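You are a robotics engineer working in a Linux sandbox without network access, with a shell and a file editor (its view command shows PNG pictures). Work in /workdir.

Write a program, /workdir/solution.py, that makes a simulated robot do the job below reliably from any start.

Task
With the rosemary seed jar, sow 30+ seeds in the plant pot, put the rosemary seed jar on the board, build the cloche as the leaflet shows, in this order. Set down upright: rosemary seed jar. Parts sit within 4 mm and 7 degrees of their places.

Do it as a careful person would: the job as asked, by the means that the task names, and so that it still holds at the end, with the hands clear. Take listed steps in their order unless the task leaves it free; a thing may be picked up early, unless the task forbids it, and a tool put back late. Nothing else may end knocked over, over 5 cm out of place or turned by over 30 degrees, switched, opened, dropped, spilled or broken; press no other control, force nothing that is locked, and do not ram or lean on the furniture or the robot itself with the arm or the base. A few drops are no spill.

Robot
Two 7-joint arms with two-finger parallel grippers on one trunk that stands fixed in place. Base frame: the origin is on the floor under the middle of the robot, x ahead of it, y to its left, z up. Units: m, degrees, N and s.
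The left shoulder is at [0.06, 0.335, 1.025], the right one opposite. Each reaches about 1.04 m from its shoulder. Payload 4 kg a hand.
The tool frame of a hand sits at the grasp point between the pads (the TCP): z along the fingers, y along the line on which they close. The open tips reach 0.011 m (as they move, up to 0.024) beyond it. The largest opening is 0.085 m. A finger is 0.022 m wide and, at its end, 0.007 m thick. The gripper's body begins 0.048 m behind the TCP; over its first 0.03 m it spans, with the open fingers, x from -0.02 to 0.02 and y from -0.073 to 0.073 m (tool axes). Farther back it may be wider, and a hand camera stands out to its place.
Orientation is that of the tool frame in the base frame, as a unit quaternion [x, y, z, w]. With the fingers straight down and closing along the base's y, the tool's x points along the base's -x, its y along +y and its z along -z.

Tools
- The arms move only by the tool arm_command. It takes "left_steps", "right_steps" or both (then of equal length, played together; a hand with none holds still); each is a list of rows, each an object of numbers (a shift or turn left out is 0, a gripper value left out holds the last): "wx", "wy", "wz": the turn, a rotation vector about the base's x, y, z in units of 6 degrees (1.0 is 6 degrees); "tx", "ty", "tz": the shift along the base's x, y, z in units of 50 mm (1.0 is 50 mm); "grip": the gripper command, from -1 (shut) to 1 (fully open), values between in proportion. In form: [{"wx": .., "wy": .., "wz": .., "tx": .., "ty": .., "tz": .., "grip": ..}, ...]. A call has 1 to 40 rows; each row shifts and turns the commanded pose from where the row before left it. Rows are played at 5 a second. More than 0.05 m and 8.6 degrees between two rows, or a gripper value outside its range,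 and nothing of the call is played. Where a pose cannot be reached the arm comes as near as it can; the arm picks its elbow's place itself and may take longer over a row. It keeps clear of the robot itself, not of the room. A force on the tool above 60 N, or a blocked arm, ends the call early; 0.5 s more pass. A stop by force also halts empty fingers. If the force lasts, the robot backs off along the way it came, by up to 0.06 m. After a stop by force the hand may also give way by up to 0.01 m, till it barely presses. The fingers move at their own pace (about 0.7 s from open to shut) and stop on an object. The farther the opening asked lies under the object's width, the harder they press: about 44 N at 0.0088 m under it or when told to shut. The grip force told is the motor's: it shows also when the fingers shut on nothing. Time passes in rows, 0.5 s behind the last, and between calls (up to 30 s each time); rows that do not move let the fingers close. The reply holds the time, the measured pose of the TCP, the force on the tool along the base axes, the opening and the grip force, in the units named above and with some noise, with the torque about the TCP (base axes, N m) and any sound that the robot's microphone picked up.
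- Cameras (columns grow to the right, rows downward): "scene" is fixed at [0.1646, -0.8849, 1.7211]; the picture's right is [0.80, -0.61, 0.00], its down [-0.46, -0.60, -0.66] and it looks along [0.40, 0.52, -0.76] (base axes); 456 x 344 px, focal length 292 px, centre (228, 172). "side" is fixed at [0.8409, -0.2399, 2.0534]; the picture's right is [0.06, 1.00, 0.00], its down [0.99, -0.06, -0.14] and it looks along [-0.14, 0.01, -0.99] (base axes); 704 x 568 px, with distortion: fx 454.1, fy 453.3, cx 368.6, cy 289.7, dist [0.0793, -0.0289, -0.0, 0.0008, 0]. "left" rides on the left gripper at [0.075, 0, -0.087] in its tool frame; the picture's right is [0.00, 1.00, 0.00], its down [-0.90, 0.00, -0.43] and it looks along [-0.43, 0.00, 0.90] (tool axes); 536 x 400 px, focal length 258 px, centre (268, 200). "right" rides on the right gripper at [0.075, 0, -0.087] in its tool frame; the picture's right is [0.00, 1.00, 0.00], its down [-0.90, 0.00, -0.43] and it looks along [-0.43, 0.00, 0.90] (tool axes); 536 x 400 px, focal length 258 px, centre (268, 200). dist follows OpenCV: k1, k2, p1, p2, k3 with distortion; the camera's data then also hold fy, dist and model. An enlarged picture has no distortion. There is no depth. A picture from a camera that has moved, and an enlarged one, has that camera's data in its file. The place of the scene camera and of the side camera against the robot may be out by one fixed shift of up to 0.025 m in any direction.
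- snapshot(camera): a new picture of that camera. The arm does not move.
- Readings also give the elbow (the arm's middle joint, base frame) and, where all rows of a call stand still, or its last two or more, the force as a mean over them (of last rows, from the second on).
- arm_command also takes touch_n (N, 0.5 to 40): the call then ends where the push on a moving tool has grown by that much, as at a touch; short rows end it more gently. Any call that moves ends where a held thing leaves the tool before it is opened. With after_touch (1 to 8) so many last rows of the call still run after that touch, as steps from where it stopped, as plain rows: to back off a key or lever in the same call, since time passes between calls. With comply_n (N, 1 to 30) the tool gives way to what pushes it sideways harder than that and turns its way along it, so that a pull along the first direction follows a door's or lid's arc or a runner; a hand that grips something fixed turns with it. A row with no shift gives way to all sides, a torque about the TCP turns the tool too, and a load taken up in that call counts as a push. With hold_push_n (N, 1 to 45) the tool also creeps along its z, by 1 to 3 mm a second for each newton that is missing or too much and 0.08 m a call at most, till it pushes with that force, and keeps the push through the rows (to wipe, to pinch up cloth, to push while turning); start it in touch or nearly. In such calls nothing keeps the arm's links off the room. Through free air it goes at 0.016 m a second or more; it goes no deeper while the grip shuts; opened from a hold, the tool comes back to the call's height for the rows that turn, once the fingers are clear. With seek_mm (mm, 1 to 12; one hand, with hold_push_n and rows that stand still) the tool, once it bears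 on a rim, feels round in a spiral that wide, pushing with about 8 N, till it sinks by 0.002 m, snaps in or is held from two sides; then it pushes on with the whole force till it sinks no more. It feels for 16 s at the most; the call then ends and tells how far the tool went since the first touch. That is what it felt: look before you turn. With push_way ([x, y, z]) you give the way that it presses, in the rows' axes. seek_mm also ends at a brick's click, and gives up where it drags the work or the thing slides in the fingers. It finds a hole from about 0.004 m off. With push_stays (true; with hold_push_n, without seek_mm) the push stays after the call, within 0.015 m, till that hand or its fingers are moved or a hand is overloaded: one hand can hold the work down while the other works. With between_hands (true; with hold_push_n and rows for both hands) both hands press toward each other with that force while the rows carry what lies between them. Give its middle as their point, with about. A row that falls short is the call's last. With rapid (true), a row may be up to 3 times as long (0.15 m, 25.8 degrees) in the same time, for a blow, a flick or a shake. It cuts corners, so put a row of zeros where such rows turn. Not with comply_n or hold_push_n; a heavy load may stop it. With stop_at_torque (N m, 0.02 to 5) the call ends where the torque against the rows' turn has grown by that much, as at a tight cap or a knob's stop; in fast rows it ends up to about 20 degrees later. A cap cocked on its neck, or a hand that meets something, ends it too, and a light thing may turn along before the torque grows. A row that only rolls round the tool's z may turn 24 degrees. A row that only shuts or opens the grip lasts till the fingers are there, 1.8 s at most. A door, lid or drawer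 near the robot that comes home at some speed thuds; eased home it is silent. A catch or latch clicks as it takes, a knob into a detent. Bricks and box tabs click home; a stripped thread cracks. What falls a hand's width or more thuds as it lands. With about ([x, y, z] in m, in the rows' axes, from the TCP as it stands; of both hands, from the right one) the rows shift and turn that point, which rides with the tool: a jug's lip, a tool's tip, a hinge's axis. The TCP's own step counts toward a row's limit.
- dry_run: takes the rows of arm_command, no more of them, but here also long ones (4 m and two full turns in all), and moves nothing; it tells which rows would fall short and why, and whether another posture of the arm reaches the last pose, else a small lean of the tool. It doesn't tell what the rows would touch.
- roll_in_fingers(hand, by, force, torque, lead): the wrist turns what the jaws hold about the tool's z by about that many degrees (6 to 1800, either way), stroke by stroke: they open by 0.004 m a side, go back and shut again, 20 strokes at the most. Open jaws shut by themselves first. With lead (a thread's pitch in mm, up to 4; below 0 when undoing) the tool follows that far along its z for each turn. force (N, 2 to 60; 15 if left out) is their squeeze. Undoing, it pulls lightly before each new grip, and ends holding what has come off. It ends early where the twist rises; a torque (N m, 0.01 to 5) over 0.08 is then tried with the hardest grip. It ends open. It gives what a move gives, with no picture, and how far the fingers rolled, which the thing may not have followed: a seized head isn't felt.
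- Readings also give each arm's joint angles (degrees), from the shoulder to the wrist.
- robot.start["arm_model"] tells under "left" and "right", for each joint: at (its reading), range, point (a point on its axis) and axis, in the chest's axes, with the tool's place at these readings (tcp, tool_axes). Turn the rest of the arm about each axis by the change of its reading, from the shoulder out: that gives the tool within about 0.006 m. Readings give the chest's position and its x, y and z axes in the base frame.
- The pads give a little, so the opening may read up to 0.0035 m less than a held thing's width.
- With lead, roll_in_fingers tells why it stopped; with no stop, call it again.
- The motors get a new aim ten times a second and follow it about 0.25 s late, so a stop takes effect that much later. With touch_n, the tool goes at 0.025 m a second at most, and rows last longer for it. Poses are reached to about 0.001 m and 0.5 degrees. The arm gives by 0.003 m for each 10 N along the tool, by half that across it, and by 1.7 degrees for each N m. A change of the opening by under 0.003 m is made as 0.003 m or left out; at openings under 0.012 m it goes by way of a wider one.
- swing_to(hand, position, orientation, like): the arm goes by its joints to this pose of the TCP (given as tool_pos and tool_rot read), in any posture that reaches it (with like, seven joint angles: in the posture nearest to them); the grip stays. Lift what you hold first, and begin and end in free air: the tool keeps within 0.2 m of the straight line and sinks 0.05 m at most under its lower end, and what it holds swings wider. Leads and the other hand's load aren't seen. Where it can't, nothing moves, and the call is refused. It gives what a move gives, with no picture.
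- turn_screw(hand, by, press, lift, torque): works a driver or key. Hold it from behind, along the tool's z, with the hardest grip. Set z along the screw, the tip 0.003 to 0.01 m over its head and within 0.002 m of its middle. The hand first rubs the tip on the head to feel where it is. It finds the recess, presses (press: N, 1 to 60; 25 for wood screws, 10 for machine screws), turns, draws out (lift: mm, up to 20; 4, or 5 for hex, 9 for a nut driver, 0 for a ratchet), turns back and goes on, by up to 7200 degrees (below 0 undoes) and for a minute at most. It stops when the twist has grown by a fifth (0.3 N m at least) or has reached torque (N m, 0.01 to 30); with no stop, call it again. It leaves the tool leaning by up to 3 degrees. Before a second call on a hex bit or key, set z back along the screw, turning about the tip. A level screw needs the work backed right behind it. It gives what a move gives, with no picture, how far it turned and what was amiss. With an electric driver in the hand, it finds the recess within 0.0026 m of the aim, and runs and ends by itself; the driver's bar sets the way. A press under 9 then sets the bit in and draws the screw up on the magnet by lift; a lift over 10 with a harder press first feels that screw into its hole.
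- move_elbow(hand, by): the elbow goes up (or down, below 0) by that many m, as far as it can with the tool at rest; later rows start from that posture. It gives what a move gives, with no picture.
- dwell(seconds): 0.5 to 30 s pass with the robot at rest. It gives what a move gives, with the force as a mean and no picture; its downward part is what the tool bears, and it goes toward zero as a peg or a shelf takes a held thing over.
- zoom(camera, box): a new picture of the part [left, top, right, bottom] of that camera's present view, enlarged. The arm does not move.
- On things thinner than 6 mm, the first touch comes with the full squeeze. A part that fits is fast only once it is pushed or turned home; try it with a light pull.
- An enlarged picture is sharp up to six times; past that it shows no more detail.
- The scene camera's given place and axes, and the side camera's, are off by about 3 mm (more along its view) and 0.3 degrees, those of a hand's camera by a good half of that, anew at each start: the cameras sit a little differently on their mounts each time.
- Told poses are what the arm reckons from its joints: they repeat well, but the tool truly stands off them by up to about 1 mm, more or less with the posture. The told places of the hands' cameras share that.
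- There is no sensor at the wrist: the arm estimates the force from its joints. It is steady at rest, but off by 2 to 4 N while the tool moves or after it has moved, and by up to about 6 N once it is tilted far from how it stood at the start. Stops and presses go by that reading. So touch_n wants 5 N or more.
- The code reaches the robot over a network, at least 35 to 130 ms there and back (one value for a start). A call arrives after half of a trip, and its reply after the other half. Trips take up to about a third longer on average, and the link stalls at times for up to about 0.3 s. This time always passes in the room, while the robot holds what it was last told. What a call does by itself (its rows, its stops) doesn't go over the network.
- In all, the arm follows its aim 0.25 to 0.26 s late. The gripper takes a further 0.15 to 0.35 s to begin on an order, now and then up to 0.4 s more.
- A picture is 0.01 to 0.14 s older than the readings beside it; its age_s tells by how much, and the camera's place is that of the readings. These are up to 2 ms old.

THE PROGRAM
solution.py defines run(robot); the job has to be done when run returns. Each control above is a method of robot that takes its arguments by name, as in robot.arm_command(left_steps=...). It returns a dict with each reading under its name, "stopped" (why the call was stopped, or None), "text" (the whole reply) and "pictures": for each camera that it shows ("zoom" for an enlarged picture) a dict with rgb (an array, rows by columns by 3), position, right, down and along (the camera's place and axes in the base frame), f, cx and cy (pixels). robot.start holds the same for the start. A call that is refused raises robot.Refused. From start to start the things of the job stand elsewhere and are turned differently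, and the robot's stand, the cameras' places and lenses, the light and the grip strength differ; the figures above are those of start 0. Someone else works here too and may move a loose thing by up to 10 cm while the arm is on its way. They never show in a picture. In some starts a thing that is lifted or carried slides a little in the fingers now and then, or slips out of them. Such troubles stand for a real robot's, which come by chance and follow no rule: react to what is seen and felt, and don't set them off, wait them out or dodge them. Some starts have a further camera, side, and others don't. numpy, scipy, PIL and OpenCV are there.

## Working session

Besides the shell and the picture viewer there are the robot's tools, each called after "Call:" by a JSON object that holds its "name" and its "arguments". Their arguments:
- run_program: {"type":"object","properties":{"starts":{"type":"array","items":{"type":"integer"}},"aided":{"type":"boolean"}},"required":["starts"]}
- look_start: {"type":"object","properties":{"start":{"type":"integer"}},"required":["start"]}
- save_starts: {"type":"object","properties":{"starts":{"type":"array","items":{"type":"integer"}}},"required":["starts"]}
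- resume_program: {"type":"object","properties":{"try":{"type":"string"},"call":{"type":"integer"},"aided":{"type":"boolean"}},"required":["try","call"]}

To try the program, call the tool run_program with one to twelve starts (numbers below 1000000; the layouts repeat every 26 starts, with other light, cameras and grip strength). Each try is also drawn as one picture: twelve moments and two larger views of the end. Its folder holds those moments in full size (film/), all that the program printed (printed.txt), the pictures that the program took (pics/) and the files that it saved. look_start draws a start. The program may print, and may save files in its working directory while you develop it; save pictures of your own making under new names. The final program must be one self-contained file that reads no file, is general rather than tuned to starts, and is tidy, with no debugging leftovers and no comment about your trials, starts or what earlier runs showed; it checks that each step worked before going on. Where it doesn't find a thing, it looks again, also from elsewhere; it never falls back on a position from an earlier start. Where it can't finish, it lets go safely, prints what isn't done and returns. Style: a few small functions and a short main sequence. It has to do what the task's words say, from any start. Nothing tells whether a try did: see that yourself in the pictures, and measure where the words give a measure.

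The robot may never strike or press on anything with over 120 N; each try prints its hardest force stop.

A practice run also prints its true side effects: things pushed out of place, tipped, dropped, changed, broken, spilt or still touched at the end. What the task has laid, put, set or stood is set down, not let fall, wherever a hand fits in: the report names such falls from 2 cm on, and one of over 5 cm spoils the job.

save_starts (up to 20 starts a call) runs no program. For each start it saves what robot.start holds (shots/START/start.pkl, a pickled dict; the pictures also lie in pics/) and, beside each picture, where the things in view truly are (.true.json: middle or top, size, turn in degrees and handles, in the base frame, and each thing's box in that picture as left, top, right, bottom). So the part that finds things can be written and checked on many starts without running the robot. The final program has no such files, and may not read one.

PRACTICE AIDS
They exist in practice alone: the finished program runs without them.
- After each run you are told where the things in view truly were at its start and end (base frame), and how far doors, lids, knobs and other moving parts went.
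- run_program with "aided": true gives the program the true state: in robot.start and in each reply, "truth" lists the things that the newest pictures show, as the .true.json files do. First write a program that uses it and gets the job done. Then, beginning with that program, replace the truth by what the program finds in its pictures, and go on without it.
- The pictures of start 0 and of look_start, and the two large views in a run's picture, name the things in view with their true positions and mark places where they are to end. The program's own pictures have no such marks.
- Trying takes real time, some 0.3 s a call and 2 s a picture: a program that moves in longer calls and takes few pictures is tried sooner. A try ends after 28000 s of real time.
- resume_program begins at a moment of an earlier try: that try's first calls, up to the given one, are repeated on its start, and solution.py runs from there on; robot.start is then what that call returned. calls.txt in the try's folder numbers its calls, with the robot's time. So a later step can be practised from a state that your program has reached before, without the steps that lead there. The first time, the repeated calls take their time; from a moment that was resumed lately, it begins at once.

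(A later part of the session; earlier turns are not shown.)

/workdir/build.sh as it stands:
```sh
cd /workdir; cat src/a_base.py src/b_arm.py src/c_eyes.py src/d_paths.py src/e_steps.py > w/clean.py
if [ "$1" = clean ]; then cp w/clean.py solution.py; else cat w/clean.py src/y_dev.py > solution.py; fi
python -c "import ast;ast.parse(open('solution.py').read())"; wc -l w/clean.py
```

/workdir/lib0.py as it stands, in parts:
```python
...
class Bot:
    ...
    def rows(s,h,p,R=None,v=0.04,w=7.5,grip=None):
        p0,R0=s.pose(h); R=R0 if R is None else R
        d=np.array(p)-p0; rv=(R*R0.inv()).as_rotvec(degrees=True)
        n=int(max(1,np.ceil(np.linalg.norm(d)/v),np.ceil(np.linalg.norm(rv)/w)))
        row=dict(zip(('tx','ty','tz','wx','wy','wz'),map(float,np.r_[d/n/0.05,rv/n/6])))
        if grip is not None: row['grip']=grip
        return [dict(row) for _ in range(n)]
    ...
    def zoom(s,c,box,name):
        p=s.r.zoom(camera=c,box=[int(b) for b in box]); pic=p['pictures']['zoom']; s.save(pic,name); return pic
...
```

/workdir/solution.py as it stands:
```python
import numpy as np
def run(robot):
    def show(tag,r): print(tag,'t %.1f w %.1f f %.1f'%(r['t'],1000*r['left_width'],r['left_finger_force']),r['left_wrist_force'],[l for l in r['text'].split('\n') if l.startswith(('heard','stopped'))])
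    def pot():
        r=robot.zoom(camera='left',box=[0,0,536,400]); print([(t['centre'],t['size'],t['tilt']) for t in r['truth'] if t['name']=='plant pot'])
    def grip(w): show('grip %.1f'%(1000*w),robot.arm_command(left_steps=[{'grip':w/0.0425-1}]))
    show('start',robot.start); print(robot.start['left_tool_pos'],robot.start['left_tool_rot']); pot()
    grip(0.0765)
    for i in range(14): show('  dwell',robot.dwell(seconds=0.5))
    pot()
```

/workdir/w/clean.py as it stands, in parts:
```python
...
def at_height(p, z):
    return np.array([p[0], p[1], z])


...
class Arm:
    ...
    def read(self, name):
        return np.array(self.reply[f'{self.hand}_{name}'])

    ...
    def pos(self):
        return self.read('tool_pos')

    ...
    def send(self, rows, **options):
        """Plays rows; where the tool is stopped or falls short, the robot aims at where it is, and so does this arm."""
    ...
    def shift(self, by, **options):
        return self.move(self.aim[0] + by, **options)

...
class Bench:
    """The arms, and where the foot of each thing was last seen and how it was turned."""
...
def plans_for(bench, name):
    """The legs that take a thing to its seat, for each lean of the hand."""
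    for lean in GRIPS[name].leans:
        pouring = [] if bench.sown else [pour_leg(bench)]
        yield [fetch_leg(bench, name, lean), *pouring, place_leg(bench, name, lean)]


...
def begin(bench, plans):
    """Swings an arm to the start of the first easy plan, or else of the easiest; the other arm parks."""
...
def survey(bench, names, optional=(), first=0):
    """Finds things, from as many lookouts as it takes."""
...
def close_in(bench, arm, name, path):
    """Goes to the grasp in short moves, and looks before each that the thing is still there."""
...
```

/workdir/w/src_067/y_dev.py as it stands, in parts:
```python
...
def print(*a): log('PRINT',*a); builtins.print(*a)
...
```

```bash
cd /workdir; cat > w/probe.py <<'E'
import numpy as np,time
def run(robot):
    H=HAND
    def heard(r): return ''.join(' <'+l[:28]+'>' for l in r['text'].split('\n') if l.startswith(('heard','stopped')))
    def s(r): return '%.1f/%.0f'%(1000*r[H+'_width'],r[H+'_finger_force'])+heard(r)
    def cmd(rows): return robot.arm_command(**{H+'_steps':rows})
    def pot():
        r=robot.zoom(camera=H,box=[0,0,536,400]); t=[t for t in r['truth'] if t['name']=='plant pot'][0]
        return np.array(t['centre']),t['tilt'],np.array(r[H+'_tool_pos'])
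    def grip(w): return s(cmd([{'grip':w/0.0425-1}]))
    def watch(n): return ' '.join(s(cmd([{}])) for _ in range(n))
    def move(d,step):
        t=np.linspace(0,1,2+int(1.5*np.linalg.norm(d)/step)); rows=np.outer(np.diff(t*t*(3-2*t)),np.array(d)/0.05)
        return s(cmd([dict(zip(('tx','ty','tz'),r)) for r in rows.tolist()]))
    c0,_,p0=pot()
    for seq in SEQS:
        print(seq,'grip',[grip(w/1000) for w in seq],'|',watch(5))
        print('    lift',move([0,0,0.018],0.005),'|',watch(3)); c,t,p=pot(); print('    pot',((c-c0-p+p0)*1000).round(),t)
        move([0,0,p0[2]-p[2]],0.005); print('    open',grip(0.085),watch(1))
        c,t,p=pot(); move(np.r_[(p0+c-c0-p)[:2],p0[2]-p[2]],0.004)
E
(echo "HAND='left'; SEQS=[(80,),(79,),(78,),(82,79,76),(79.5,76.5),(76.5,),(76.5,),(76.5,)]"; cat w/probe.py) > solution.py
```

```text
(no output)
```

Call:
{"name": "resume_program", "arguments": {"try": "067_start241", "call": 96, "aided": true}}

```text
start 241: the program crashed; ended at 192 s after 1 calls; force stops 0; side effects: none; picture: runs/074_start241/film.png
truly, at the start (base frame, m): rosemary seed jar middle [0.605, 0.307, 0.843], turned -77.0 degrees; plant pot middle [0.84, -0.025, 0.846], turned 120.0 degrees; board top [0.559, -0.049, 0.808], turned -89.0 degrees; cloche dish middle [0.559, -0.049, 0.826], turned -89.0 degrees; plant stake middle [0.51, 0.183, 0.869], turned -89.0 degrees; stem thermometer middle [0.603, 0.189, 0.869], turned -89.0 degrees; clear dome middle [0.563, -0.244, 0.901], turned -89.0 degrees; vent plug middle [0.607, 0.102, 0.82], turned -89.0 degrees; stake holder middle [0.555, 0.186, 0.823], turned -89.0 degrees; cloche board middle [0.559, -0.049, 0.804], turned -89.0 degrees
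truly, at the end (base frame, m): rosemary seed jar middle [0.499, 0.101, 0.851], turned 12.0 degrees; plant pot middle [0.84, -0.025, 0.846], turned 120.0 degrees; cloche dish middle [0.559, -0.049, 0.826], turned -89.0 degrees; plant stake middle [0.51, 0.183, 0.869], turned -89.0 degrees; stem thermometer middle [0.603, 0.189, 0.869], turned -89.0 degrees; clear dome middle [0.563, -0.244, 0.901], turned -89.0 degrees; vent plug middle [0.607, 0.102, 0.82], turned -89.0 degrees; lined paper middle [1.042, -0.03, 0.804]; teaspoon middle [0.86, 0.175, 0.81], turned 7.0 degrees; label drawer middle [0.621, -0.05, 0.689], slid to 0.0 (shut 0.0, open 0.3); cloche board middle [0.559, -0.049, 0.804], turned -89.0 degrees; wooden dibber middle [0.735, 0.251, 0.813], turned 82.0 degrees; soil tamper middle [0.825, 0.28, 0.839], turned -90.0 degrees; empty pot middle [0.95, 0.27, 0.846], turned -66.0 degrees; plant label middle [0.745, -0.35, 0.804], turned -80.0 degrees; stake holder middle [0.555, 0.186, 0.823], turned -89.0 degrees
truly, parts that move: label drawer slides from 0 (shut) to 300 (open) mm: 0 at the start, 0 to 0 on the way, 0 at the end
Traceback (most recent call last):
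  File "solution.py", line 16, in run
    c0,_,p0=pot()
            ~~~^^
  File "solution.py", line 10, in pot
    return np.array(t['centre']),t['tilt'],np.array(r[H+'_tool_pos'])
                                                    ~^^^^^^^^^^^^^^^
KeyError: 'left_tool_pos'
```

```bash
cd /workdir; sed -i "s/np.array(r\[H+'_tool_pos'\])/np.array(cmd([{}])[H+'_tool_pos'])/" w/probe.py; (echo "HAND='left'; SEQS=[(80,),(79,),(78,),(82,79,76),(79.5,76.5),(76.5,),(76.5,),(76.5,)]"; cat w/probe.py) > solution.py
```

```text
(no output)
```

Call:
{"name": "resume_program", "arguments": {"try": "067_start241", "call": 96, "aided": true}}

```text
start 241: the program ran to its end; ended at 320 s after 149 calls; force stops 0; side effects: none; picture: runs/075_start241/film.png
truly, at the start (base frame, m): rosemary seed jar middle [0.605, 0.307, 0.843], turned -77.0 degrees; plant pot middle [0.84, -0.025, 0.846], turned 120.0 degrees; board top [0.559, -0.049, 0.808], turned -89.0 degrees; cloche dish middle [0.559, -0.049, 0.826], turned -89.0 degrees; plant stake middle [0.51, 0.183, 0.869], turned -89.0 degrees; stem thermometer middle [0.603, 0.189, 0.869], turned -89.0 degrees; clear dome middle [0.563, -0.244, 0.901], turned -89.0 degrees; vent plug middle [0.607, 0.102, 0.82], turned -89.0 degrees; stake holder middle [0.555, 0.186, 0.823], turned -89.0 degrees; cloche board middle [0.559, -0.049, 0.804], turned -89.0 degrees
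truly, at the end (base frame, m): rosemary seed jar middle [0.499, 0.101, 0.851], turned 12.0 degrees; plant pot middle [0.851, -0.023, 0.846], turned 123.0 degrees; cloche dish middle [0.559, -0.049, 0.826], turned -89.0 degrees; plant stake middle [0.51, 0.183, 0.869], turned -89.0 degrees; stem thermometer middle [0.603, 0.189, 0.869], turned -89.0 degrees; clear dome middle [0.563, -0.244, 0.901], turned -89.0 degrees; vent plug middle [0.607, 0.102, 0.82], turned -89.0 degrees; lined paper middle [1.042, -0.03, 0.804]; teaspoon middle [0.86, 0.175, 0.81], turned 7.0 degrees; label drawer middle [0.621, -0.05, 0.689], slid to 0.0 (shut 0.0, open 0.3); wooden dibber middle [0.735, 0.251, 0.813], turned 82.0 degrees; cloche board middle [0.559, -0.049, 0.804], turned -89.0 degrees; soil tamper middle [0.825, 0.28, 0.839], turned -90.0 degrees; empty pot middle [0.95, 0.27, 0.846], turned -66.0 degrees; plant label middle [0.745, -0.35, 0.804], turned -80.0 degrees; moisture meter middle [1.185, -0.152, 0.814], turned -90.0 degrees
truly, parts that move: label drawer slides from 0 (shut) to 300 (open) mm: 0 at the start, 0 to 0 on the way, 0 at the end
(80,) grip ['80.7/2'] | 80.7/2 80.7/2 80.7/1 80.7/1 80.7/2
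    lift 80.7/1 | 80.7/1 80.7/1 80.7/1
    pot [-0.  1. -2.] 1
    open 84.6/0 84.6/0
(79,) grip ['79.6/2'] | 79.6/2 79.6/2 79.6/1 79.6/2 79.6/2
    lift 79.6/1 | 79.6/2 79.6/2 79.6/1
    pot [ 1.  1. -1.] 0
    open 85.0/0 85.0/0
(78,) grip ['79.2/3'] | 79.2/3 79.2/3 79.2/3 79.2/3 79.2/3
    lift 79.2/2 | 78.8/2 79.2/2 78.8/2
    pot [ 1.  0. -1.] 0
    open 84.6/0 84.6/0
(82, 79, 76) grip ['84.6/0', '80.0/2', '72.2/16'] | 77.2/2 <stopped in row 1 (left hand)> 76.8/1 76.8/1 76.8/2 76.8/1
    lift 76.8/1 | 76.8/1 76.8/1 76.8/1
    pot [ 2.  0. -3.] 1
    open 85.0/0 85.0/0
(79.5, 76.5) grip ['79.6/1', '76.4/3'] | 76.0/2 76.0/1 76.0/2 76.0/1 76.0/2
    lift 76.0/1 | 76.0/1 76.0/1 76.0/1
    pot [ 1.  0. -1.] 0
    open 84.6/0 84.6/0
(76.5,) grip ['76.4/10'] | 77.2/1 <stopped in row 1 (left hand)> 76.8/1 76.8/1 76.8/1 76.8/0
    lift 76.8/1 | 76.8/1 76.8/1 76.8/1
    pot [ 3.  1. -4.] 1
    open 85.0/0 85.0/0
(76.5,) grip ['76.8/2'] | 76.8/2 76.8/1 76.8/2 76.8/1 76.8/1
    lift 76.8/2 | 76.8/1 76.8/1 76.8/1
    pot [ 0.  0. -3.] 1
    open 84.6/0 84.6/0
(76.5,) grip ['76.4/8'] | 77.2/1 <stopped in row 1 (left hand)> 77.2/1 77.2/1 77.2/1 77.2/1
    lift 77.2/1 | 77.2/1 77.2/1 77.2/1
    pot [ 0.  0. -4.] 2
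    open 85.0/0 85.0/0
```

```bash
cd /workdir; bash build.sh clean >/dev/null; for b in 019 020 021 022 023 024 025 026 027 030 034 035 036 037 038 039 040 041 042 043 044 045 046 050 051 052 053 054 055 056 058; do d=$(ls -d runs/${b}_* 2>/dev/null | head -1); [ -n "$d" ] && echo "$b n=$(ls -d runs/${b}_* | wc -l) $(grep -h "^    'pot': Grip" $d/solution.py | cut -c12-90) $(grep -h '^POT_PACE' $d/solution.py | cut -c1-17)"; done; for b in 053 054 055; do d=$(ls -d runs/${b}_* | head -1); echo "--- $b"; sed -n '/^def _run/,$p' $d/solution.py | grep -v BLOB= | cut -c1-200 | head -24; done
```

```text
019 n=2 Grip(0.0366, 0.004, (70,), 180, 0.085, 0.0765, 0.11), 
020 n=12 Grip(0.0366, 0.004, (70,), 180, 0.085, 0.0765, 0.11), 
021 n=12 Grip(0.0366, 0.004, (70,), 180, 0.085, 0.0765, 0.07, 0.11), 
022 n=12 Grip(0.0366, 0.004, (70,), 180, 0.085, 0.0765, 0.07, 0.11), 
023 n=6 Grip(0.0366, 0.004, (70,), 180, 0.085, 0.0765, 0.07, 0.11), 
024 n=12 Grip(0.0366, 0.004, (70,), 180, 0.085, 0.0745, 0.068, 0.11), 
025 n=6 Grip(0.0366, 0.004, (70,), 180, 0.085, 0.0745, 0.068, 0.11), 
026 n=6 Grip(0.0366, 0.004, (70,), 180, 0.085, 0.0745, 0.068, 0.11), 
027 n=6 Grip(0.0366, 0.004, (70,), 180, 0.085, 0.0765, 0.07, 0.11), 
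030 n=8 Grip(0.044, 0.004, (70,), 180, 0.085, 0.0765, 0.07, 0.11), 
034 n=8 Grip(0.044, 0.004, (70,), 180, 0.085, 0.0765, 0.07, 0.11), 
035 n=12 Grip(0.044, 0.004, (70,), 180, 0.085, 0.0765, 0.07, 0.11), 
036 n=4 Grip(0.044, 0.004, (70,), 180, 0.085, 0.0765, 0.07, 0.11), 
037 n=8 Grip(0.044, 0.004, (70,), 180, 0.085, 0.0765, 0.07, 0.11), 
038 n=4 Grip(0.044, 0.004, (70,), 180, 0.085, 0.0765, 0.07, 0.11), 
039 n=1  
040 n=1  
041 n=1  
042 n=1  
043 n=1  
044 n=1  
045 n=12 Grip(0.044, 0.004, (70,), 180, 0.085, 0.0765, 0.07, 0.11), POT_PACE = 0.005 
046 n=12 Grip(0.044, 0.004, (70,), 180, 0.085, 0.0765, 0.07, 0.11), POT_PACE = 0.005 
051 n=1 Grip(0.044, 0.004, (70,), 180, 0.085, 0.0765, 0.07, 0.11), POT_PACE = 0.005 
052 n=1 Grip(0.044, 0.004, (70,), 180, 0.085, 0.0765, 0.07, 0.11), POT_PACE = 0.005 
053 n=6 Grip(0.044, 0.004, (70,), 180, 0.085, 0.0765, 0.07, 0.11), POT_PACE = 0.005 
054 n=6 Grip(0.044, 0.004, (70,), 180, 0.085, 0.0765, 0.07, 0.11), POT_PACE = 0.005 
055 n=4 Grip(0.044, 0.004, (70,), 180, 0.085, 0.0765, 0.07, 0.11), POT_PACE = 0.005 
056 n=12 Grip(0.044, 0.004, (70,), 180, 0.085, 0.0765, 0.07, 0.11), POT_PACE = 0.005 
058 n=12 Grip(0.044, 0.004, (70,), 180, 0.085, 0.0765, 0.07, 0.11), POT_PACE = 0.005 
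--- 053
def _run(robot):
    bench=Bench(robot); rng=np.random.default_rng(int(1e4*abs(robot.start['left_tool_pos'][0]))); way=int(rng.integers(3))
    survey(bench,['dish','board','stake','dome','plug','jar','pot'])
    for k in range(2):
        arm,path=begin(bench,plans_for(bench,'jar')); close_in(bench,arm,'jar',path); arm.grip(0.034); arm.wait(0.8)
        arm.shift(0.02*Z,step=0.008); way=(way+1)%3; r=arm.aim[1]
        r=[r*Rot.from_rotvec(45*Z,degrees=True),r*Rot.from_rotvec(-45*Z,degrees=True),Rot.from_rotvec(r.apply(Y)*40,degrees=True)*r][way]
        if way==2 and r.apply(Z)[2]>arm.aim[1].apply(Z)[2]: r=Rot.from_rotvec(-r.apply(Y)*80,degrees=True)*r
        arm.move(arm.aim[0]-0.012*Z,r,step=0.008,turn=4); arm.grip(0.085); arm.shift(arm.rot.apply(-0.09*Z),step=0.03); let_go(bench)
        log('TOPPLED',way)
        for attempt in range(2):
            try:
                find_again(bench,'jar',attempt)
                if 'fallen jar' in bench.at: log('FOUND',bench.at['fallen jar'].round(3),bench.yaw['fallen jar'].round(),D['T'].get('jar')); stand_up(bench); log('STOOD',D['T'].get('jar'))
                else: log('STANDING',bench.at['jar'],D['T'].get('jar'))
                break
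            except Setback as s: print('Setback',s); let_go(bench)
            except Trouble as s: print('Trouble',s); return
        survey(bench,['jar'])
--- 054
def _run(robot):
    bench=Bench(robot); rng=np.random.default_rng(int(1e4*abs(robot.start['left_tool_pos'][0]))); way=int(rng.integers(3))
    survey(bench,['dish','board','stake','dome','plug','jar','pot'])
    for k in range(2):
        arm,path=begin(bench,plans_for(bench,'jar')); close_in(bench,arm,'jar',path); arm.grip(0.034); arm.wait(0.8)
        arm.shift(0.02*Z,step=0.008); way=(way+1)%3; r=arm.aim[1]
        r=[r*Rot.from_rotvec(45*Z,degrees=True),r*Rot.from_rotvec(-45*Z,degrees=True),Rot.from_rotvec(r.apply(Y)*40,degrees=True)*r][way]
        if way==2 and r.apply(Z)[2]>arm.aim[1].apply(Z)[2]: r=Rot.from_rotvec(-r.apply(Y)*80,degrees=True)*r
        arm.move(arm.aim[0]-0.012*Z,r,step=0.008,turn=4); arm.grip(0.085); arm.shift(arm.rot.apply(-0.09*Z),step=0.03); let_go(bench)
        log('TOPPLED',way)
        for attempt in range(2):
            try:
                find_again(bench,'jar',attempt)
                if 'fallen jar' in bench.at: log('FOUND',bench.at['fallen jar'].round(3),bench.yaw['fallen jar'].round(),D['T'].get('jar')); stand_up(bench); log('STOOD',D['T'].get('jar'))
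                else: log('STANDING',bench.at['jar'],D['T'].get('jar'))
                break
            except Setback as s: print('Setback',s); let_go(bench)
            except Trouble as s: print('Trouble',s); return
        survey(bench,['jar'])
--- 055
def _run(robot):
    bench=Bench(robot); rng=np.random.default_rng(int(1e4*abs(robot.start['left_tool_pos'][0]))); way=int(rng.integers(3))
    survey(bench,['dish','board','stake','dome','plug','jar','pot'])
    for k in range(2):
        arm,path=begin(bench,plans_for(bench,'jar')); close_in(bench,arm,'jar',path); arm.grip(0.034); arm.wait(0.8)
        arm.shift(0.02*Z,step=0.008); way=(way+1)%3; r=arm.aim[1]
        r=[r*Rot.from_rotvec(45*Z,degrees=True),r*Rot.from_rotvec(-45*Z,degrees=True),Rot.from_rotvec(r.apply(Y)*40,degrees=True)*r][way]
        if way==2 and r.apply(Z)[2]>arm.aim[1].apply(Z)[2]: r=Rot.from_rotvec(-r.apply(Y)*80,degrees=True)*r
        arm.move(arm.aim[0]-0.012*Z,r,step=0.008,turn=4); arm.grip(0.085); arm.shift(arm.rot.apply(-0.09*Z),step=0.03); let_go(bench)
        log('TOPPLED',way)
        for attempt in range(2):
            try:
                find_again(bench,'jar',attempt)
                if 'fallen jar' in bench.at: log('FOUND',bench.at['fallen jar'].round(3),bench.yaw['fallen jar'].round(),D['T'].get('jar')); stand_up(bench); log('STOOD',D['T'].get('jar'))
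                else: log('STANDING',bench.at['jar'],D['T'].get('jar'))
                break
            except Setback as s: print('Setback',s); let_go(bench)
            except Trouble as s: print('Trouble',s); return
        survey(bench,['jar'])
```

```bash
cd /workdir; python - <<'E'
import glob,re,os,collections
# early stops while carrying the pot, from dev logs; and force levels per run
for d in sorted(glob.glob('runs/0[2-6]*_start*')):
    f=d+'/log.txt'
    if not os.path.exists(f): continue
    L=open(f).read().split('\n')
    hp=[i for i,l in enumerate(L) if 'held-pot' in l]
    if not hp: continue
    st=[l for l in L[max(0,hp[0]-2):hp[-1]+1] if 'stop:' in l and 'left the' in l or 'stop:' in l and 'held thing' in l or 'crack' in l]
    if st: print(d[5:], [re.sub(r'.*row (\d+).*F (\[.*?\]) w (\S+).*',r'r\1 w\3',s) for s in st][:4], [l.split()[-1] for l in L if 'held-pot' in l and ' f ' in l][:3])
E
```

```text
020_start27 ['r1 w0.0851', 'r3 w0.0773'] []
020_start28 ['r1 w0.0852'] []
020_start29 ['r9 w0.076'] []
020_start30 ['r12 w0.0776'] []
020_start37 ['r13 w0.0772'] []
021_start39 ['r14 w0.0772'] []
021_start40 ['r1 w0.0833'] []
021_start42 ['r13 w0.0772'] []
021_start43 ['r12 w0.0771'] []
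021_start44 ['r1 w0.0775'] []
021_start45 ['r14 w0.0776'] []
021_start46 ['r13 w0.0772'] []
021_start47 ['r1 w0.0775'] []
021_start49 ['r13 w0.0772'] []
022_start44 ['r2 w0.0768'] []
022_start46 ['r13 w0.0772'] []
022_start47 ['r1 w0.0775'] []
022_start49 ['r13 w0.0767'] []
022_start51 ['r14 w0.0775'] []
022_start52 ['r13 w0.0772'] []
022_start53 ['r13 w0.0768'] []
022_start54 ['r13 w0.0773'] []
022_start55 ['r1 w0.0853', 'r1 w0.0809'] []
023_start0 ["   64 c31 stop: None F [-2.7, 2.0, 1.6] w 0.0492 ['heard: crack']"] []
023_start23 ['r4 w0.0789'] []
024_start47 ['r13 w0.076'] []
024_start56 ['r1 w0.0752'] []
026_start53 ['r1 w0.0752'] []
026_start56 ['r1 w0.0752'] []
026_start63 ['r3 w0.073'] []
027_start68 ['r13 w0.0768'] []
027_start69 ['r17 w0.0772', 'r1 w0.0772'] []
027_start70 ['r3 w0.0736'] []
027_start72 ['r13 w0.0773'] []
030_start69 ['r1 w0.0772', 'r3 w0.0768', 'r1 w0.0768'] ['1.1', '1.5', '1.1']
030_start72 ['r12 w0.0781'] ['4.0', '3.7', '3.9']
033_start69 ['r19 w0.0775'] ['3.4', '3.5', '3.9']
034_start75 ['r19 w0.0775'] ['3.9', '3.4', '3.7']
034_start76 ['r1 w0.0771'] ['1.6', '1.5', '1.8']
034_start77 ['r19 w0.0775'] ['3.6', '3.4', '3.8']
035_start83 ['r19 w0.0776'] ['3.2', '2.8', '3.2']
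035_start89 ['r18 w0.0776'] ['3.6', '3.5', '3.6']
035_start91 ['r20 w0.0777'] ['4.4', '4.4', '5.2']
036_start68 ['r1 w0.0773'] ['0.8', '1.7', '1.2']
036_start69 ['r1 w0.0744'] ['1.4', '1.1', '1.7']
037_start74 ['r1 w0.0768'] ['1.9', '2.0', '5.4']
038_start75 ["   64 c35 stop: None F [0.8, -1.8, 1.5] w 0.0795 ['heard: crack']"] ['3.5', '0.1', '0.1']
045_start93 ['r1 w0.0851'] ['2.2', '2.4', '2.6']
045_start98 ['r1 w0.0773'] ['0.9', '0.6', '0.7']
056_start120 ['r17 w0.0775'] ['3.7', '4.0', '4.3']
056_start121 ['r1 w0.0771'] ['1.3', '1.6', '1.2']
056_start122 ['r19 w0.0772'] ['4.2', '5.0', '4.1']
056_start123 ['r27 w0.0772'] ['4.3', '3.9', '3.9']
056_start125 ['r1 w0.0772'] ['0.9', '0.8', '1.2']
057_start100 ['r1 w0.0772'] ['1.3', '1.1', '1.6']
057_start107 ['r6 w0.0775'] ['2.9', '2.9', '2.5']
061_start131 ['r19 w0.0772'] ['1.6', '1.3', '1.1']
```

```bash
cd /workdir; cat > w/probe2.py <<'E'


def run(robot):
    bench=Bench(robot); survey(bench,['dish','board','stake','dome','plug','jar','pot']); bench.sown=True
    arm,path=begin(bench,plans_for(bench,'pot')); close_in(bench,arm,'pot',path)
    def s():
        r=arm.reply
        return '%.1f/%.0f'%(1000*arm.read('width'),arm.read('finger_force'))+'!'*bool(r['stopped'])+'CRACK'*('crack' in r['text'])
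    def pot():
        r=robot.zoom(camera=arm.hand,box=[0,0,536,400]); t=[t for t in r['truth'] if t['name']=='plant pot'][0]
        return np.array(t['centre']),t['tilt']
    def grip(w): arm.grip(w); return s()
    def watch(n): return ' '.join((arm.send([{}]),s())[1] for _ in range(n))
    c0,_=pot(); p0,rot=arm.aim; f=open('probe.txt','w')
    for seq in SEQS:
        c1,_=pot(); p1=arm.pos
        out=[str(seq),' '.join(grip(w/1000) for w in seq),'|',watch(3)]
        arm.shift(0.018*Z,step=0.005); out+=['^',s(),watch(1)]
        c,t=pot(); out+=[str(((c-c1-arm.pos+p1)*1000).round().astype(int)),'t%d'%t]
        arm.move(at_height(arm.aim[0],p0[2]+max(0,arm.pos[2]-p1[2]-c[2]+c1[2]-0.001)),step=0.005); arm.grip(0.085); arm.send([{}])
        c,t=pot(); arm.move(at_height(p0+c-c0,p0[2]),rot,step=0.004); f.write(' '.join(out)+'\n'); f.flush()
E
(cat w/clean.py; echo "SEQS=[(79.5,76.5),(78,),(76.5,),(79,)]*4"; cat w/probe2.py) > solution.py
```

```text
(no output)
```

Call:
{"name": "run_program", "arguments": {"starts": [241,121,125,100,98,118], "aided": true}}

```text
start 241: the program ran to its end; ended at 230 s after 242 calls; force stops 0; side effects: none; picture: runs/076_start241/film.png
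truly, at the start (base frame, m): rosemary seed jar middle [0.605, 0.307, 0.843], turned -77.0 degrees; plant pot middle [0.84, -0.025, 0.846], turned 120.0 degrees; board top [0.559, -0.049, 0.808], turned -89.0 degrees; cloche dish middle [0.559, -0.049, 0.826], turned -89.0 degrees; plant stake middle [0.51, 0.183, 0.869], turned -89.0 degrees; stem thermometer middle [0.603, 0.189, 0.869], turned -89.0 degrees; clear dome middle [0.563, -0.244, 0.901], turned -89.0 degrees; vent plug middle [0.607, 0.102, 0.82], turned -89.0 degrees; stake holder middle [0.555, 0.186, 0.823], turned -89.0 degrees; cloche board middle [0.559, -0.049, 0.804], turned -89.0 degrees
truly, at the end (base frame, m): rosemary seed jar middle [0.605, 0.307, 0.843], turned -77.0 degrees; plant pot middle [0.853, -0.029, 0.846], turned 116.0 degrees; board top [0.559, -0.049, 0.808], turned -89.0 degrees; cloche dish middle [0.559, -0.049, 0.826], turned -89.0 degrees; plant stake middle [0.51, 0.183, 0.869], turned -89.0 degrees; stem thermometer middle [0.603, 0.189, 0.869], turned -89.0 degrees; clear dome middle [0.563, -0.244, 0.901], turned -89.0 degrees; vent plug middle [0.607, 0.102, 0.82], turned -89.0 degrees; lined paper middle [1.042, -0.03, 0.804]; teaspoon middle [0.86, 0.175, 0.81], turned 7.0 degrees; label drawer middle [0.621, -0.05, 0.689], slid to 0.0 (shut 0.0, open 0.3); wooden dibber middle [0.735, 0.251, 0.813], turned 82.0 degrees; cloche board middle [0.559, -0.049, 0.804], turned -89.0 degrees; soil tamper middle [0.825, 0.28, 0.839], turned -90.0 degrees; empty pot middle [0.95, 0.27, 0.846], turned -66.0 degrees; plant label middle [0.745, -0.35, 0.804], turned -80.0 degrees
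truly, parts that move: label drawer slides from 0 (shut) to 300 (open) mm: 0 at the start, 0 to 0 on the way, 0 at the end

start 121: the program ran to its end; ended at 234 s after 242 calls; force stops 0; side effects: none; picture: runs/076_start121/film.png
truly, at the start (base frame, m): rosemary seed jar middle [0.626, 0.253, 0.843], turned -86.0 degrees; plant pot middle [0.791, -0.174, 0.846], turned 148.0 degrees; board top [0.562, -0.096, 0.808], turned -91.0 degrees; cloche dish middle [0.562, -0.096, 0.826], turned -91.0 degrees; plant stake middle [0.522, 0.137, 0.869], turned -91.0 degrees; stem thermometer middle [0.615, 0.14, 0.869], turned -91.0 degrees; clear dome middle [0.557, -0.291, 0.901], turned -91.0 degrees; vent plug middle [0.615, 0.052, 0.82], turned -91.0 degrees; cloche board middle [0.562, -0.096, 0.804], turned -91.0 degrees
truly, at the end (base frame, m): rosemary seed jar middle [0.626, 0.253, 0.843], turned -86.0 degrees; plant pot middle [0.799, -0.174, 0.846], turned 152.0 degrees; board top [0.562, -0.096, 0.808], turned -91.0 degrees; cloche dish middle [0.562, -0.096, 0.826], turned -91.0 degrees; plant stake middle [0.522, 0.137, 0.869], turned -91.0 degrees; stem thermometer middle [0.615, 0.14, 0.869], turned -91.0 degrees; clear dome middle [0.557, -0.291, 0.901], turned -91.0 degrees; vent plug middle [0.615, 0.052, 0.82], turned -91.0 degrees; plant label middle [0.745, -0.4, 0.804], turned -80.0 degrees; label drawer middle [0.621, -0.1, 0.689], slid to 0.0 (shut 0.0, open 0.3); cloche board middle [0.562, -0.096, 0.804], turned -91.0 degrees; lined paper middle [1.042, -0.08, 0.804]; teaspoon middle [0.86, 0.125, 0.81], turned 7.0 degrees; watering can middle [1.04, -0.46, 0.897], turned 180.0 degrees; wooden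 dibber middle [0.735, 0.201, 0.813], turned 82.0 degrees; mister trigger middle [0.838, -0.546, 0.933], turned to -0.0 degrees (shut 0.0, open 20.0)
truly, parts that move: label drawer slides from 0 (shut) to 300 (open) mm: 0 at the start, 0 to 0 on the way, 0 at the end; mister trigger turns from 0 (shut) to 20 (open) degrees: -0 at the start, -0 to -0 on the way, -0 at the end

start 125: the program ran to its end; ended at 229 s after 242 calls; force stops 0; side effects: none; picture: runs/076_start125/film.png
truly, at the start (base frame, m): rosemary seed jar middle [0.651, 0.405, 0.843], turned -90.0 degrees; plant pot middle [0.882, -0.076, 0.846], turned -137.0 degrees; board top [0.617, 0.039, 0.808], turned 87.0 degrees; cloche dish middle [0.617, 0.039, 0.826], turned 87.0 degrees; plant stake middle [0.65, -0.2, 0.869], turned 87.0 degrees; stem thermometer middle [0.563, -0.196, 0.869], turned 87.0 degrees; clear dome middle [0.626, 0.234, 0.901], turned 87.0 degrees; vent plug middle [0.56, -0.108, 0.82], turned 87.0 degrees; cloche leaflet middle [0.632, -0.477, 0.933], turned -92.0 degrees; cloth drawer middle [0.671, -0.48, 0.689], slid to 0.0 (shut 0.0, open 0.3); pot saucer middle [0.825, -0.61, 0.812], turned -90.0 degrees
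truly, at the end (base frame, m): rosemary seed jar middle [0.651, 0.405, 0.843], turned -90.0 degrees; plant pot middle [0.89, -0.072, 0.846], turned -138.0 degrees; board top [0.617, 0.039, 0.808], turned 87.0 degrees; cloche dish middle [0.617, 0.039, 0.826], turned 87.0 degrees; plant stake middle [0.65, -0.2, 0.869], turned 87.0 degrees; stem thermometer middle [0.563, -0.196, 0.869], turned 87.0 degrees; clear dome middle [0.626, 0.234, 0.901], turned 87.0 degrees; vent plug middle [0.56, -0.108, 0.82], turned 87.0 degrees; plant label middle [0.795, -0.25, 0.804], turned -80.0 degrees; lined paper middle [1.092, 0.07, 0.804]; label drawer middle [0.671, 0.05, 0.689], slid to 0.0 (shut 0.0, open 0.3); cloche board middle [0.617, 0.039, 0.804], turned 87.0 degrees; watering can middle [1.09, -0.31, 0.897], turned 180.0 degrees; stake holder middle [0.606, -0.195, 0.823], turned 87.0 degrees; mister trigger middle [0.888, -0.396, 0.933], turned to -0.0 degrees (shut 0.0, open 20.0); mister nozzle middle [0.888, -0.388, 0.974], turned to 90.0 degrees (shut 0.0, open 90.0)
truly, parts that move: cloth drawer slides from 0 (shut) to 300 (open) mm: 0 at the start, 0 to 0 on the way, 0 at the end; mister nozzle turns from 0 (shut) to 90 (open) degrees: 90 at the start, 90 to 90 on the way, 90 at the end; mister trigger turns from 0 (shut) to 20 (open) degrees: -0 at the start, -0 to -0 on the way, -0 at the end; label drawer slides from 0 (shut) to 300 (open) mm: 0 at the start, 0 to 0 on the way, 0 at the end

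start 100: the program ran to its end; ended at 244 s after 242 calls; force stops 0; side effects: something was spilt; picture: runs/076_start100/film.png
truly, at the start (base frame, m): rosemary seed jar middle [0.585, 0.297, 0.843], turned -85.0 degrees; plant pot middle [0.781, -0.086, 0.846], turned -79.0 degrees; board top [0.56, -0.088, 0.808], turned -88.0 degrees; cloche dish middle [0.56, -0.088, 0.826], turned -88.0 degrees; plant stake middle [0.506, 0.143, 0.869], turned -88.0 degrees; stem thermometer middle [0.599, 0.151, 0.869], turned -88.0 degrees; clear dome middle [0.567, -0.283, 0.901], turned -88.0 degrees; vent plug middle [0.604, 0.063, 0.82], turned -88.0 degrees; cloche board middle [0.56, -0.088, 0.804], turned -88.0 degrees; stake holder middle [0.551, 0.146, 0.823], turned -88.0 degrees
truly, at the end (base frame, m): rosemary seed jar middle [0.585, 0.297, 0.843], turned -85.0 degrees; plant pot middle [0.788, -0.096, 0.846], turned -78.0 degrees; board top [0.56, -0.088, 0.808], turned -88.0 degrees; cloche dish middle [0.56, -0.088, 0.826], turned -88.0 degrees; plant stake middle [0.506, 0.143, 0.869], turned -88.0 degrees; stem thermometer middle [0.599, 0.151, 0.869], turned -88.0 degrees; clear dome middle [0.567, -0.283, 0.901], turned -88.0 degrees; vent plug middle [0.604, 0.063, 0.82], turned -88.0 degrees; cloche board middle [0.56, -0.088, 0.804], turned -88.0 degrees; label drawer middle [0.621, -0.05, 0.689], slid to 0.0 (shut 0.0, open 0.3); plant label middle [0.745, -0.349, 0.804], turned -80.0 degrees; lined paper middle [1.042, -0.03, 0.804]; teaspoon middle [0.86, 0.175, 0.81], turned 7.0 degrees; wooden dibber middle [0.735, 0.251, 0.813], turned 82.0 degrees; stake holder middle [0.551, 0.146, 0.823], turned -88.0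 degrees; soil tamper middle [0.825, 0.28, 0.839], turned -90.0 degrees
truly, parts that move: label drawer slides from 0 (shut) to 300 (open) mm: 0 at the start, 0 to 0 on the way, 0 at the end

start 98: the program ran to its end; ended at 256 s after 241 calls; force stops 0; side effects: none; picture: runs/076_start98/film.png
truly, at the start (base frame, m): rosemary seed jar middle [0.666, 0.415, 0.843], turned -79.0 degrees; plant pot middle [0.909, 0.007, 0.846], turned 99.0 degrees; board top [0.665, 0.063, 0.808], turned -86.0 degrees; cloche dish middle [0.665, 0.063, 0.826], turned -86.0 degrees; plant stake middle [0.605, 0.292, 0.869], turned -86.0 degrees; stem thermometer middle [0.697, 0.303, 0.869], turned -86.0 degrees; clear dome middle [0.678, -0.132, 0.901], turned -86.0 degrees; vent plug middle [0.705, 0.216, 0.82], turned -86.0 degrees; stake holder middle [0.65, 0.297, 0.823], turned -86.0 degrees
truly, at the end (base frame, m): rosemary seed jar middle [0.666, 0.415, 0.843], turned -79.0 degrees; plant pot middle [0.922, 0.0, 0.846], turned 96.0 degrees; board top [0.665, 0.063, 0.808], turned -86.0 degrees; cloche dish middle [0.665, 0.063, 0.826], turned -86.0 degrees; plant stake middle [0.605, 0.292, 0.869], turned -86.0 degrees; stem thermometer middle [0.697, 0.303, 0.869], turned -86.0 degrees; clear dome middle [0.678, -0.132, 0.901], turned -86.0 degrees; vent plug middle [0.705, 0.216, 0.82], turned -86.0 degrees; lined paper middle [1.142, 0.07, 0.804]; label drawer middle [0.721, 0.05, 0.689], slid to 0.0 (shut 0.0, open 0.3); plant label middle [0.845, -0.25, 0.804], turned -80.0 degrees; cloche board middle [0.665, 0.063, 0.804], turned -86.0 degrees; teaspoon middle [0.96, 0.275, 0.81], turned 7.0 degrees; wooden dibber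 middle [0.835, 0.351, 0.813], turned 82.0 degrees; moisture meter middle [1.285, -0.052, 0.814], turned -90.0 degrees; watering can middle [1.14, -0.31, 0.897], turned 180.0 degrees
truly, parts that move: label drawer slides from 0 (shut) to 300 (open) mm: 0 at the start, 0 to 0 on the way, 0 at the end

start 118: the program ran to its end; ended at 243 s after 243 calls; force stops 0; side effects: none; picture: runs/076_start118/film.png
truly, at the start (base frame, m): rosemary seed jar middle [0.701, 0.389, 0.843], turned -82.0 degrees; plant pot middle [0.978, 0.019, 0.846], turned -180.0 degrees; board top [0.673, 0.038, 0.808], turned -92.0 degrees; cloche dish middle [0.673, 0.038, 0.826], turned -92.0 degrees; plant stake middle [0.638, 0.273, 0.869], turned -92.0 degrees; stem thermometer middle [0.73, 0.274, 0.869], turned -92.0 degrees; clear dome middle [0.665, -0.157, 0.901], turned -92.0 degrees; vent plug middle [0.729, 0.186, 0.82], turned -92.0 degrees; stake holder middle [0.683, 0.273, 0.823], turned -92.0 degrees; cloche board middle [0.673, 0.038, 0.804], turned -92.0 degrees
truly, at the end (base frame, m): rosemary seed jar middle [0.701, 0.389, 0.843], turned -82.0 degrees; plant pot middle [0.981, 0.016, 0.846], turned 177.0 degrees; board top [0.673, 0.038, 0.808], turned -92.0 degrees; cloche dish middle [0.673, 0.038, 0.826], turned -92.0 degrees; plant stake middle [0.638, 0.273, 0.869], turned -92.0 degrees; stem thermometer middle [0.73, 0.274, 0.869], turned -92.0 degrees; clear dome middle [0.665, -0.157, 0.901], turned -92.0 degrees; vent plug middle [0.729, 0.186, 0.82], turned -92.0 degrees; lined paper middle [1.142, 0.07, 0.804]; teaspoon middle [0.96, 0.275, 0.81], turned 7.0 degrees; plant label middle [0.845, -0.25, 0.804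], turned -80.0 degrees; label drawer middle [0.721, 0.05, 0.689], slid to 0.0 (shut 0.0, open 0.3); cloche board middle [0.673, 0.038, 0.804], turned -92.0 degrees; moisture meter middle [1.285, -0.052, 0.814], turned -90.0 degrees; wooden dibber middle [0.835, 0.351, 0.813], turned 82.0 degrees; watering can middle [1.14, -0.31, 0.897], turned 180.0 degrees
truly, parts that move: label drawer slides from 0 (shut) to 300 (open) mm: 0 at the start, 0 to 0 on the way, 0 at the end
```

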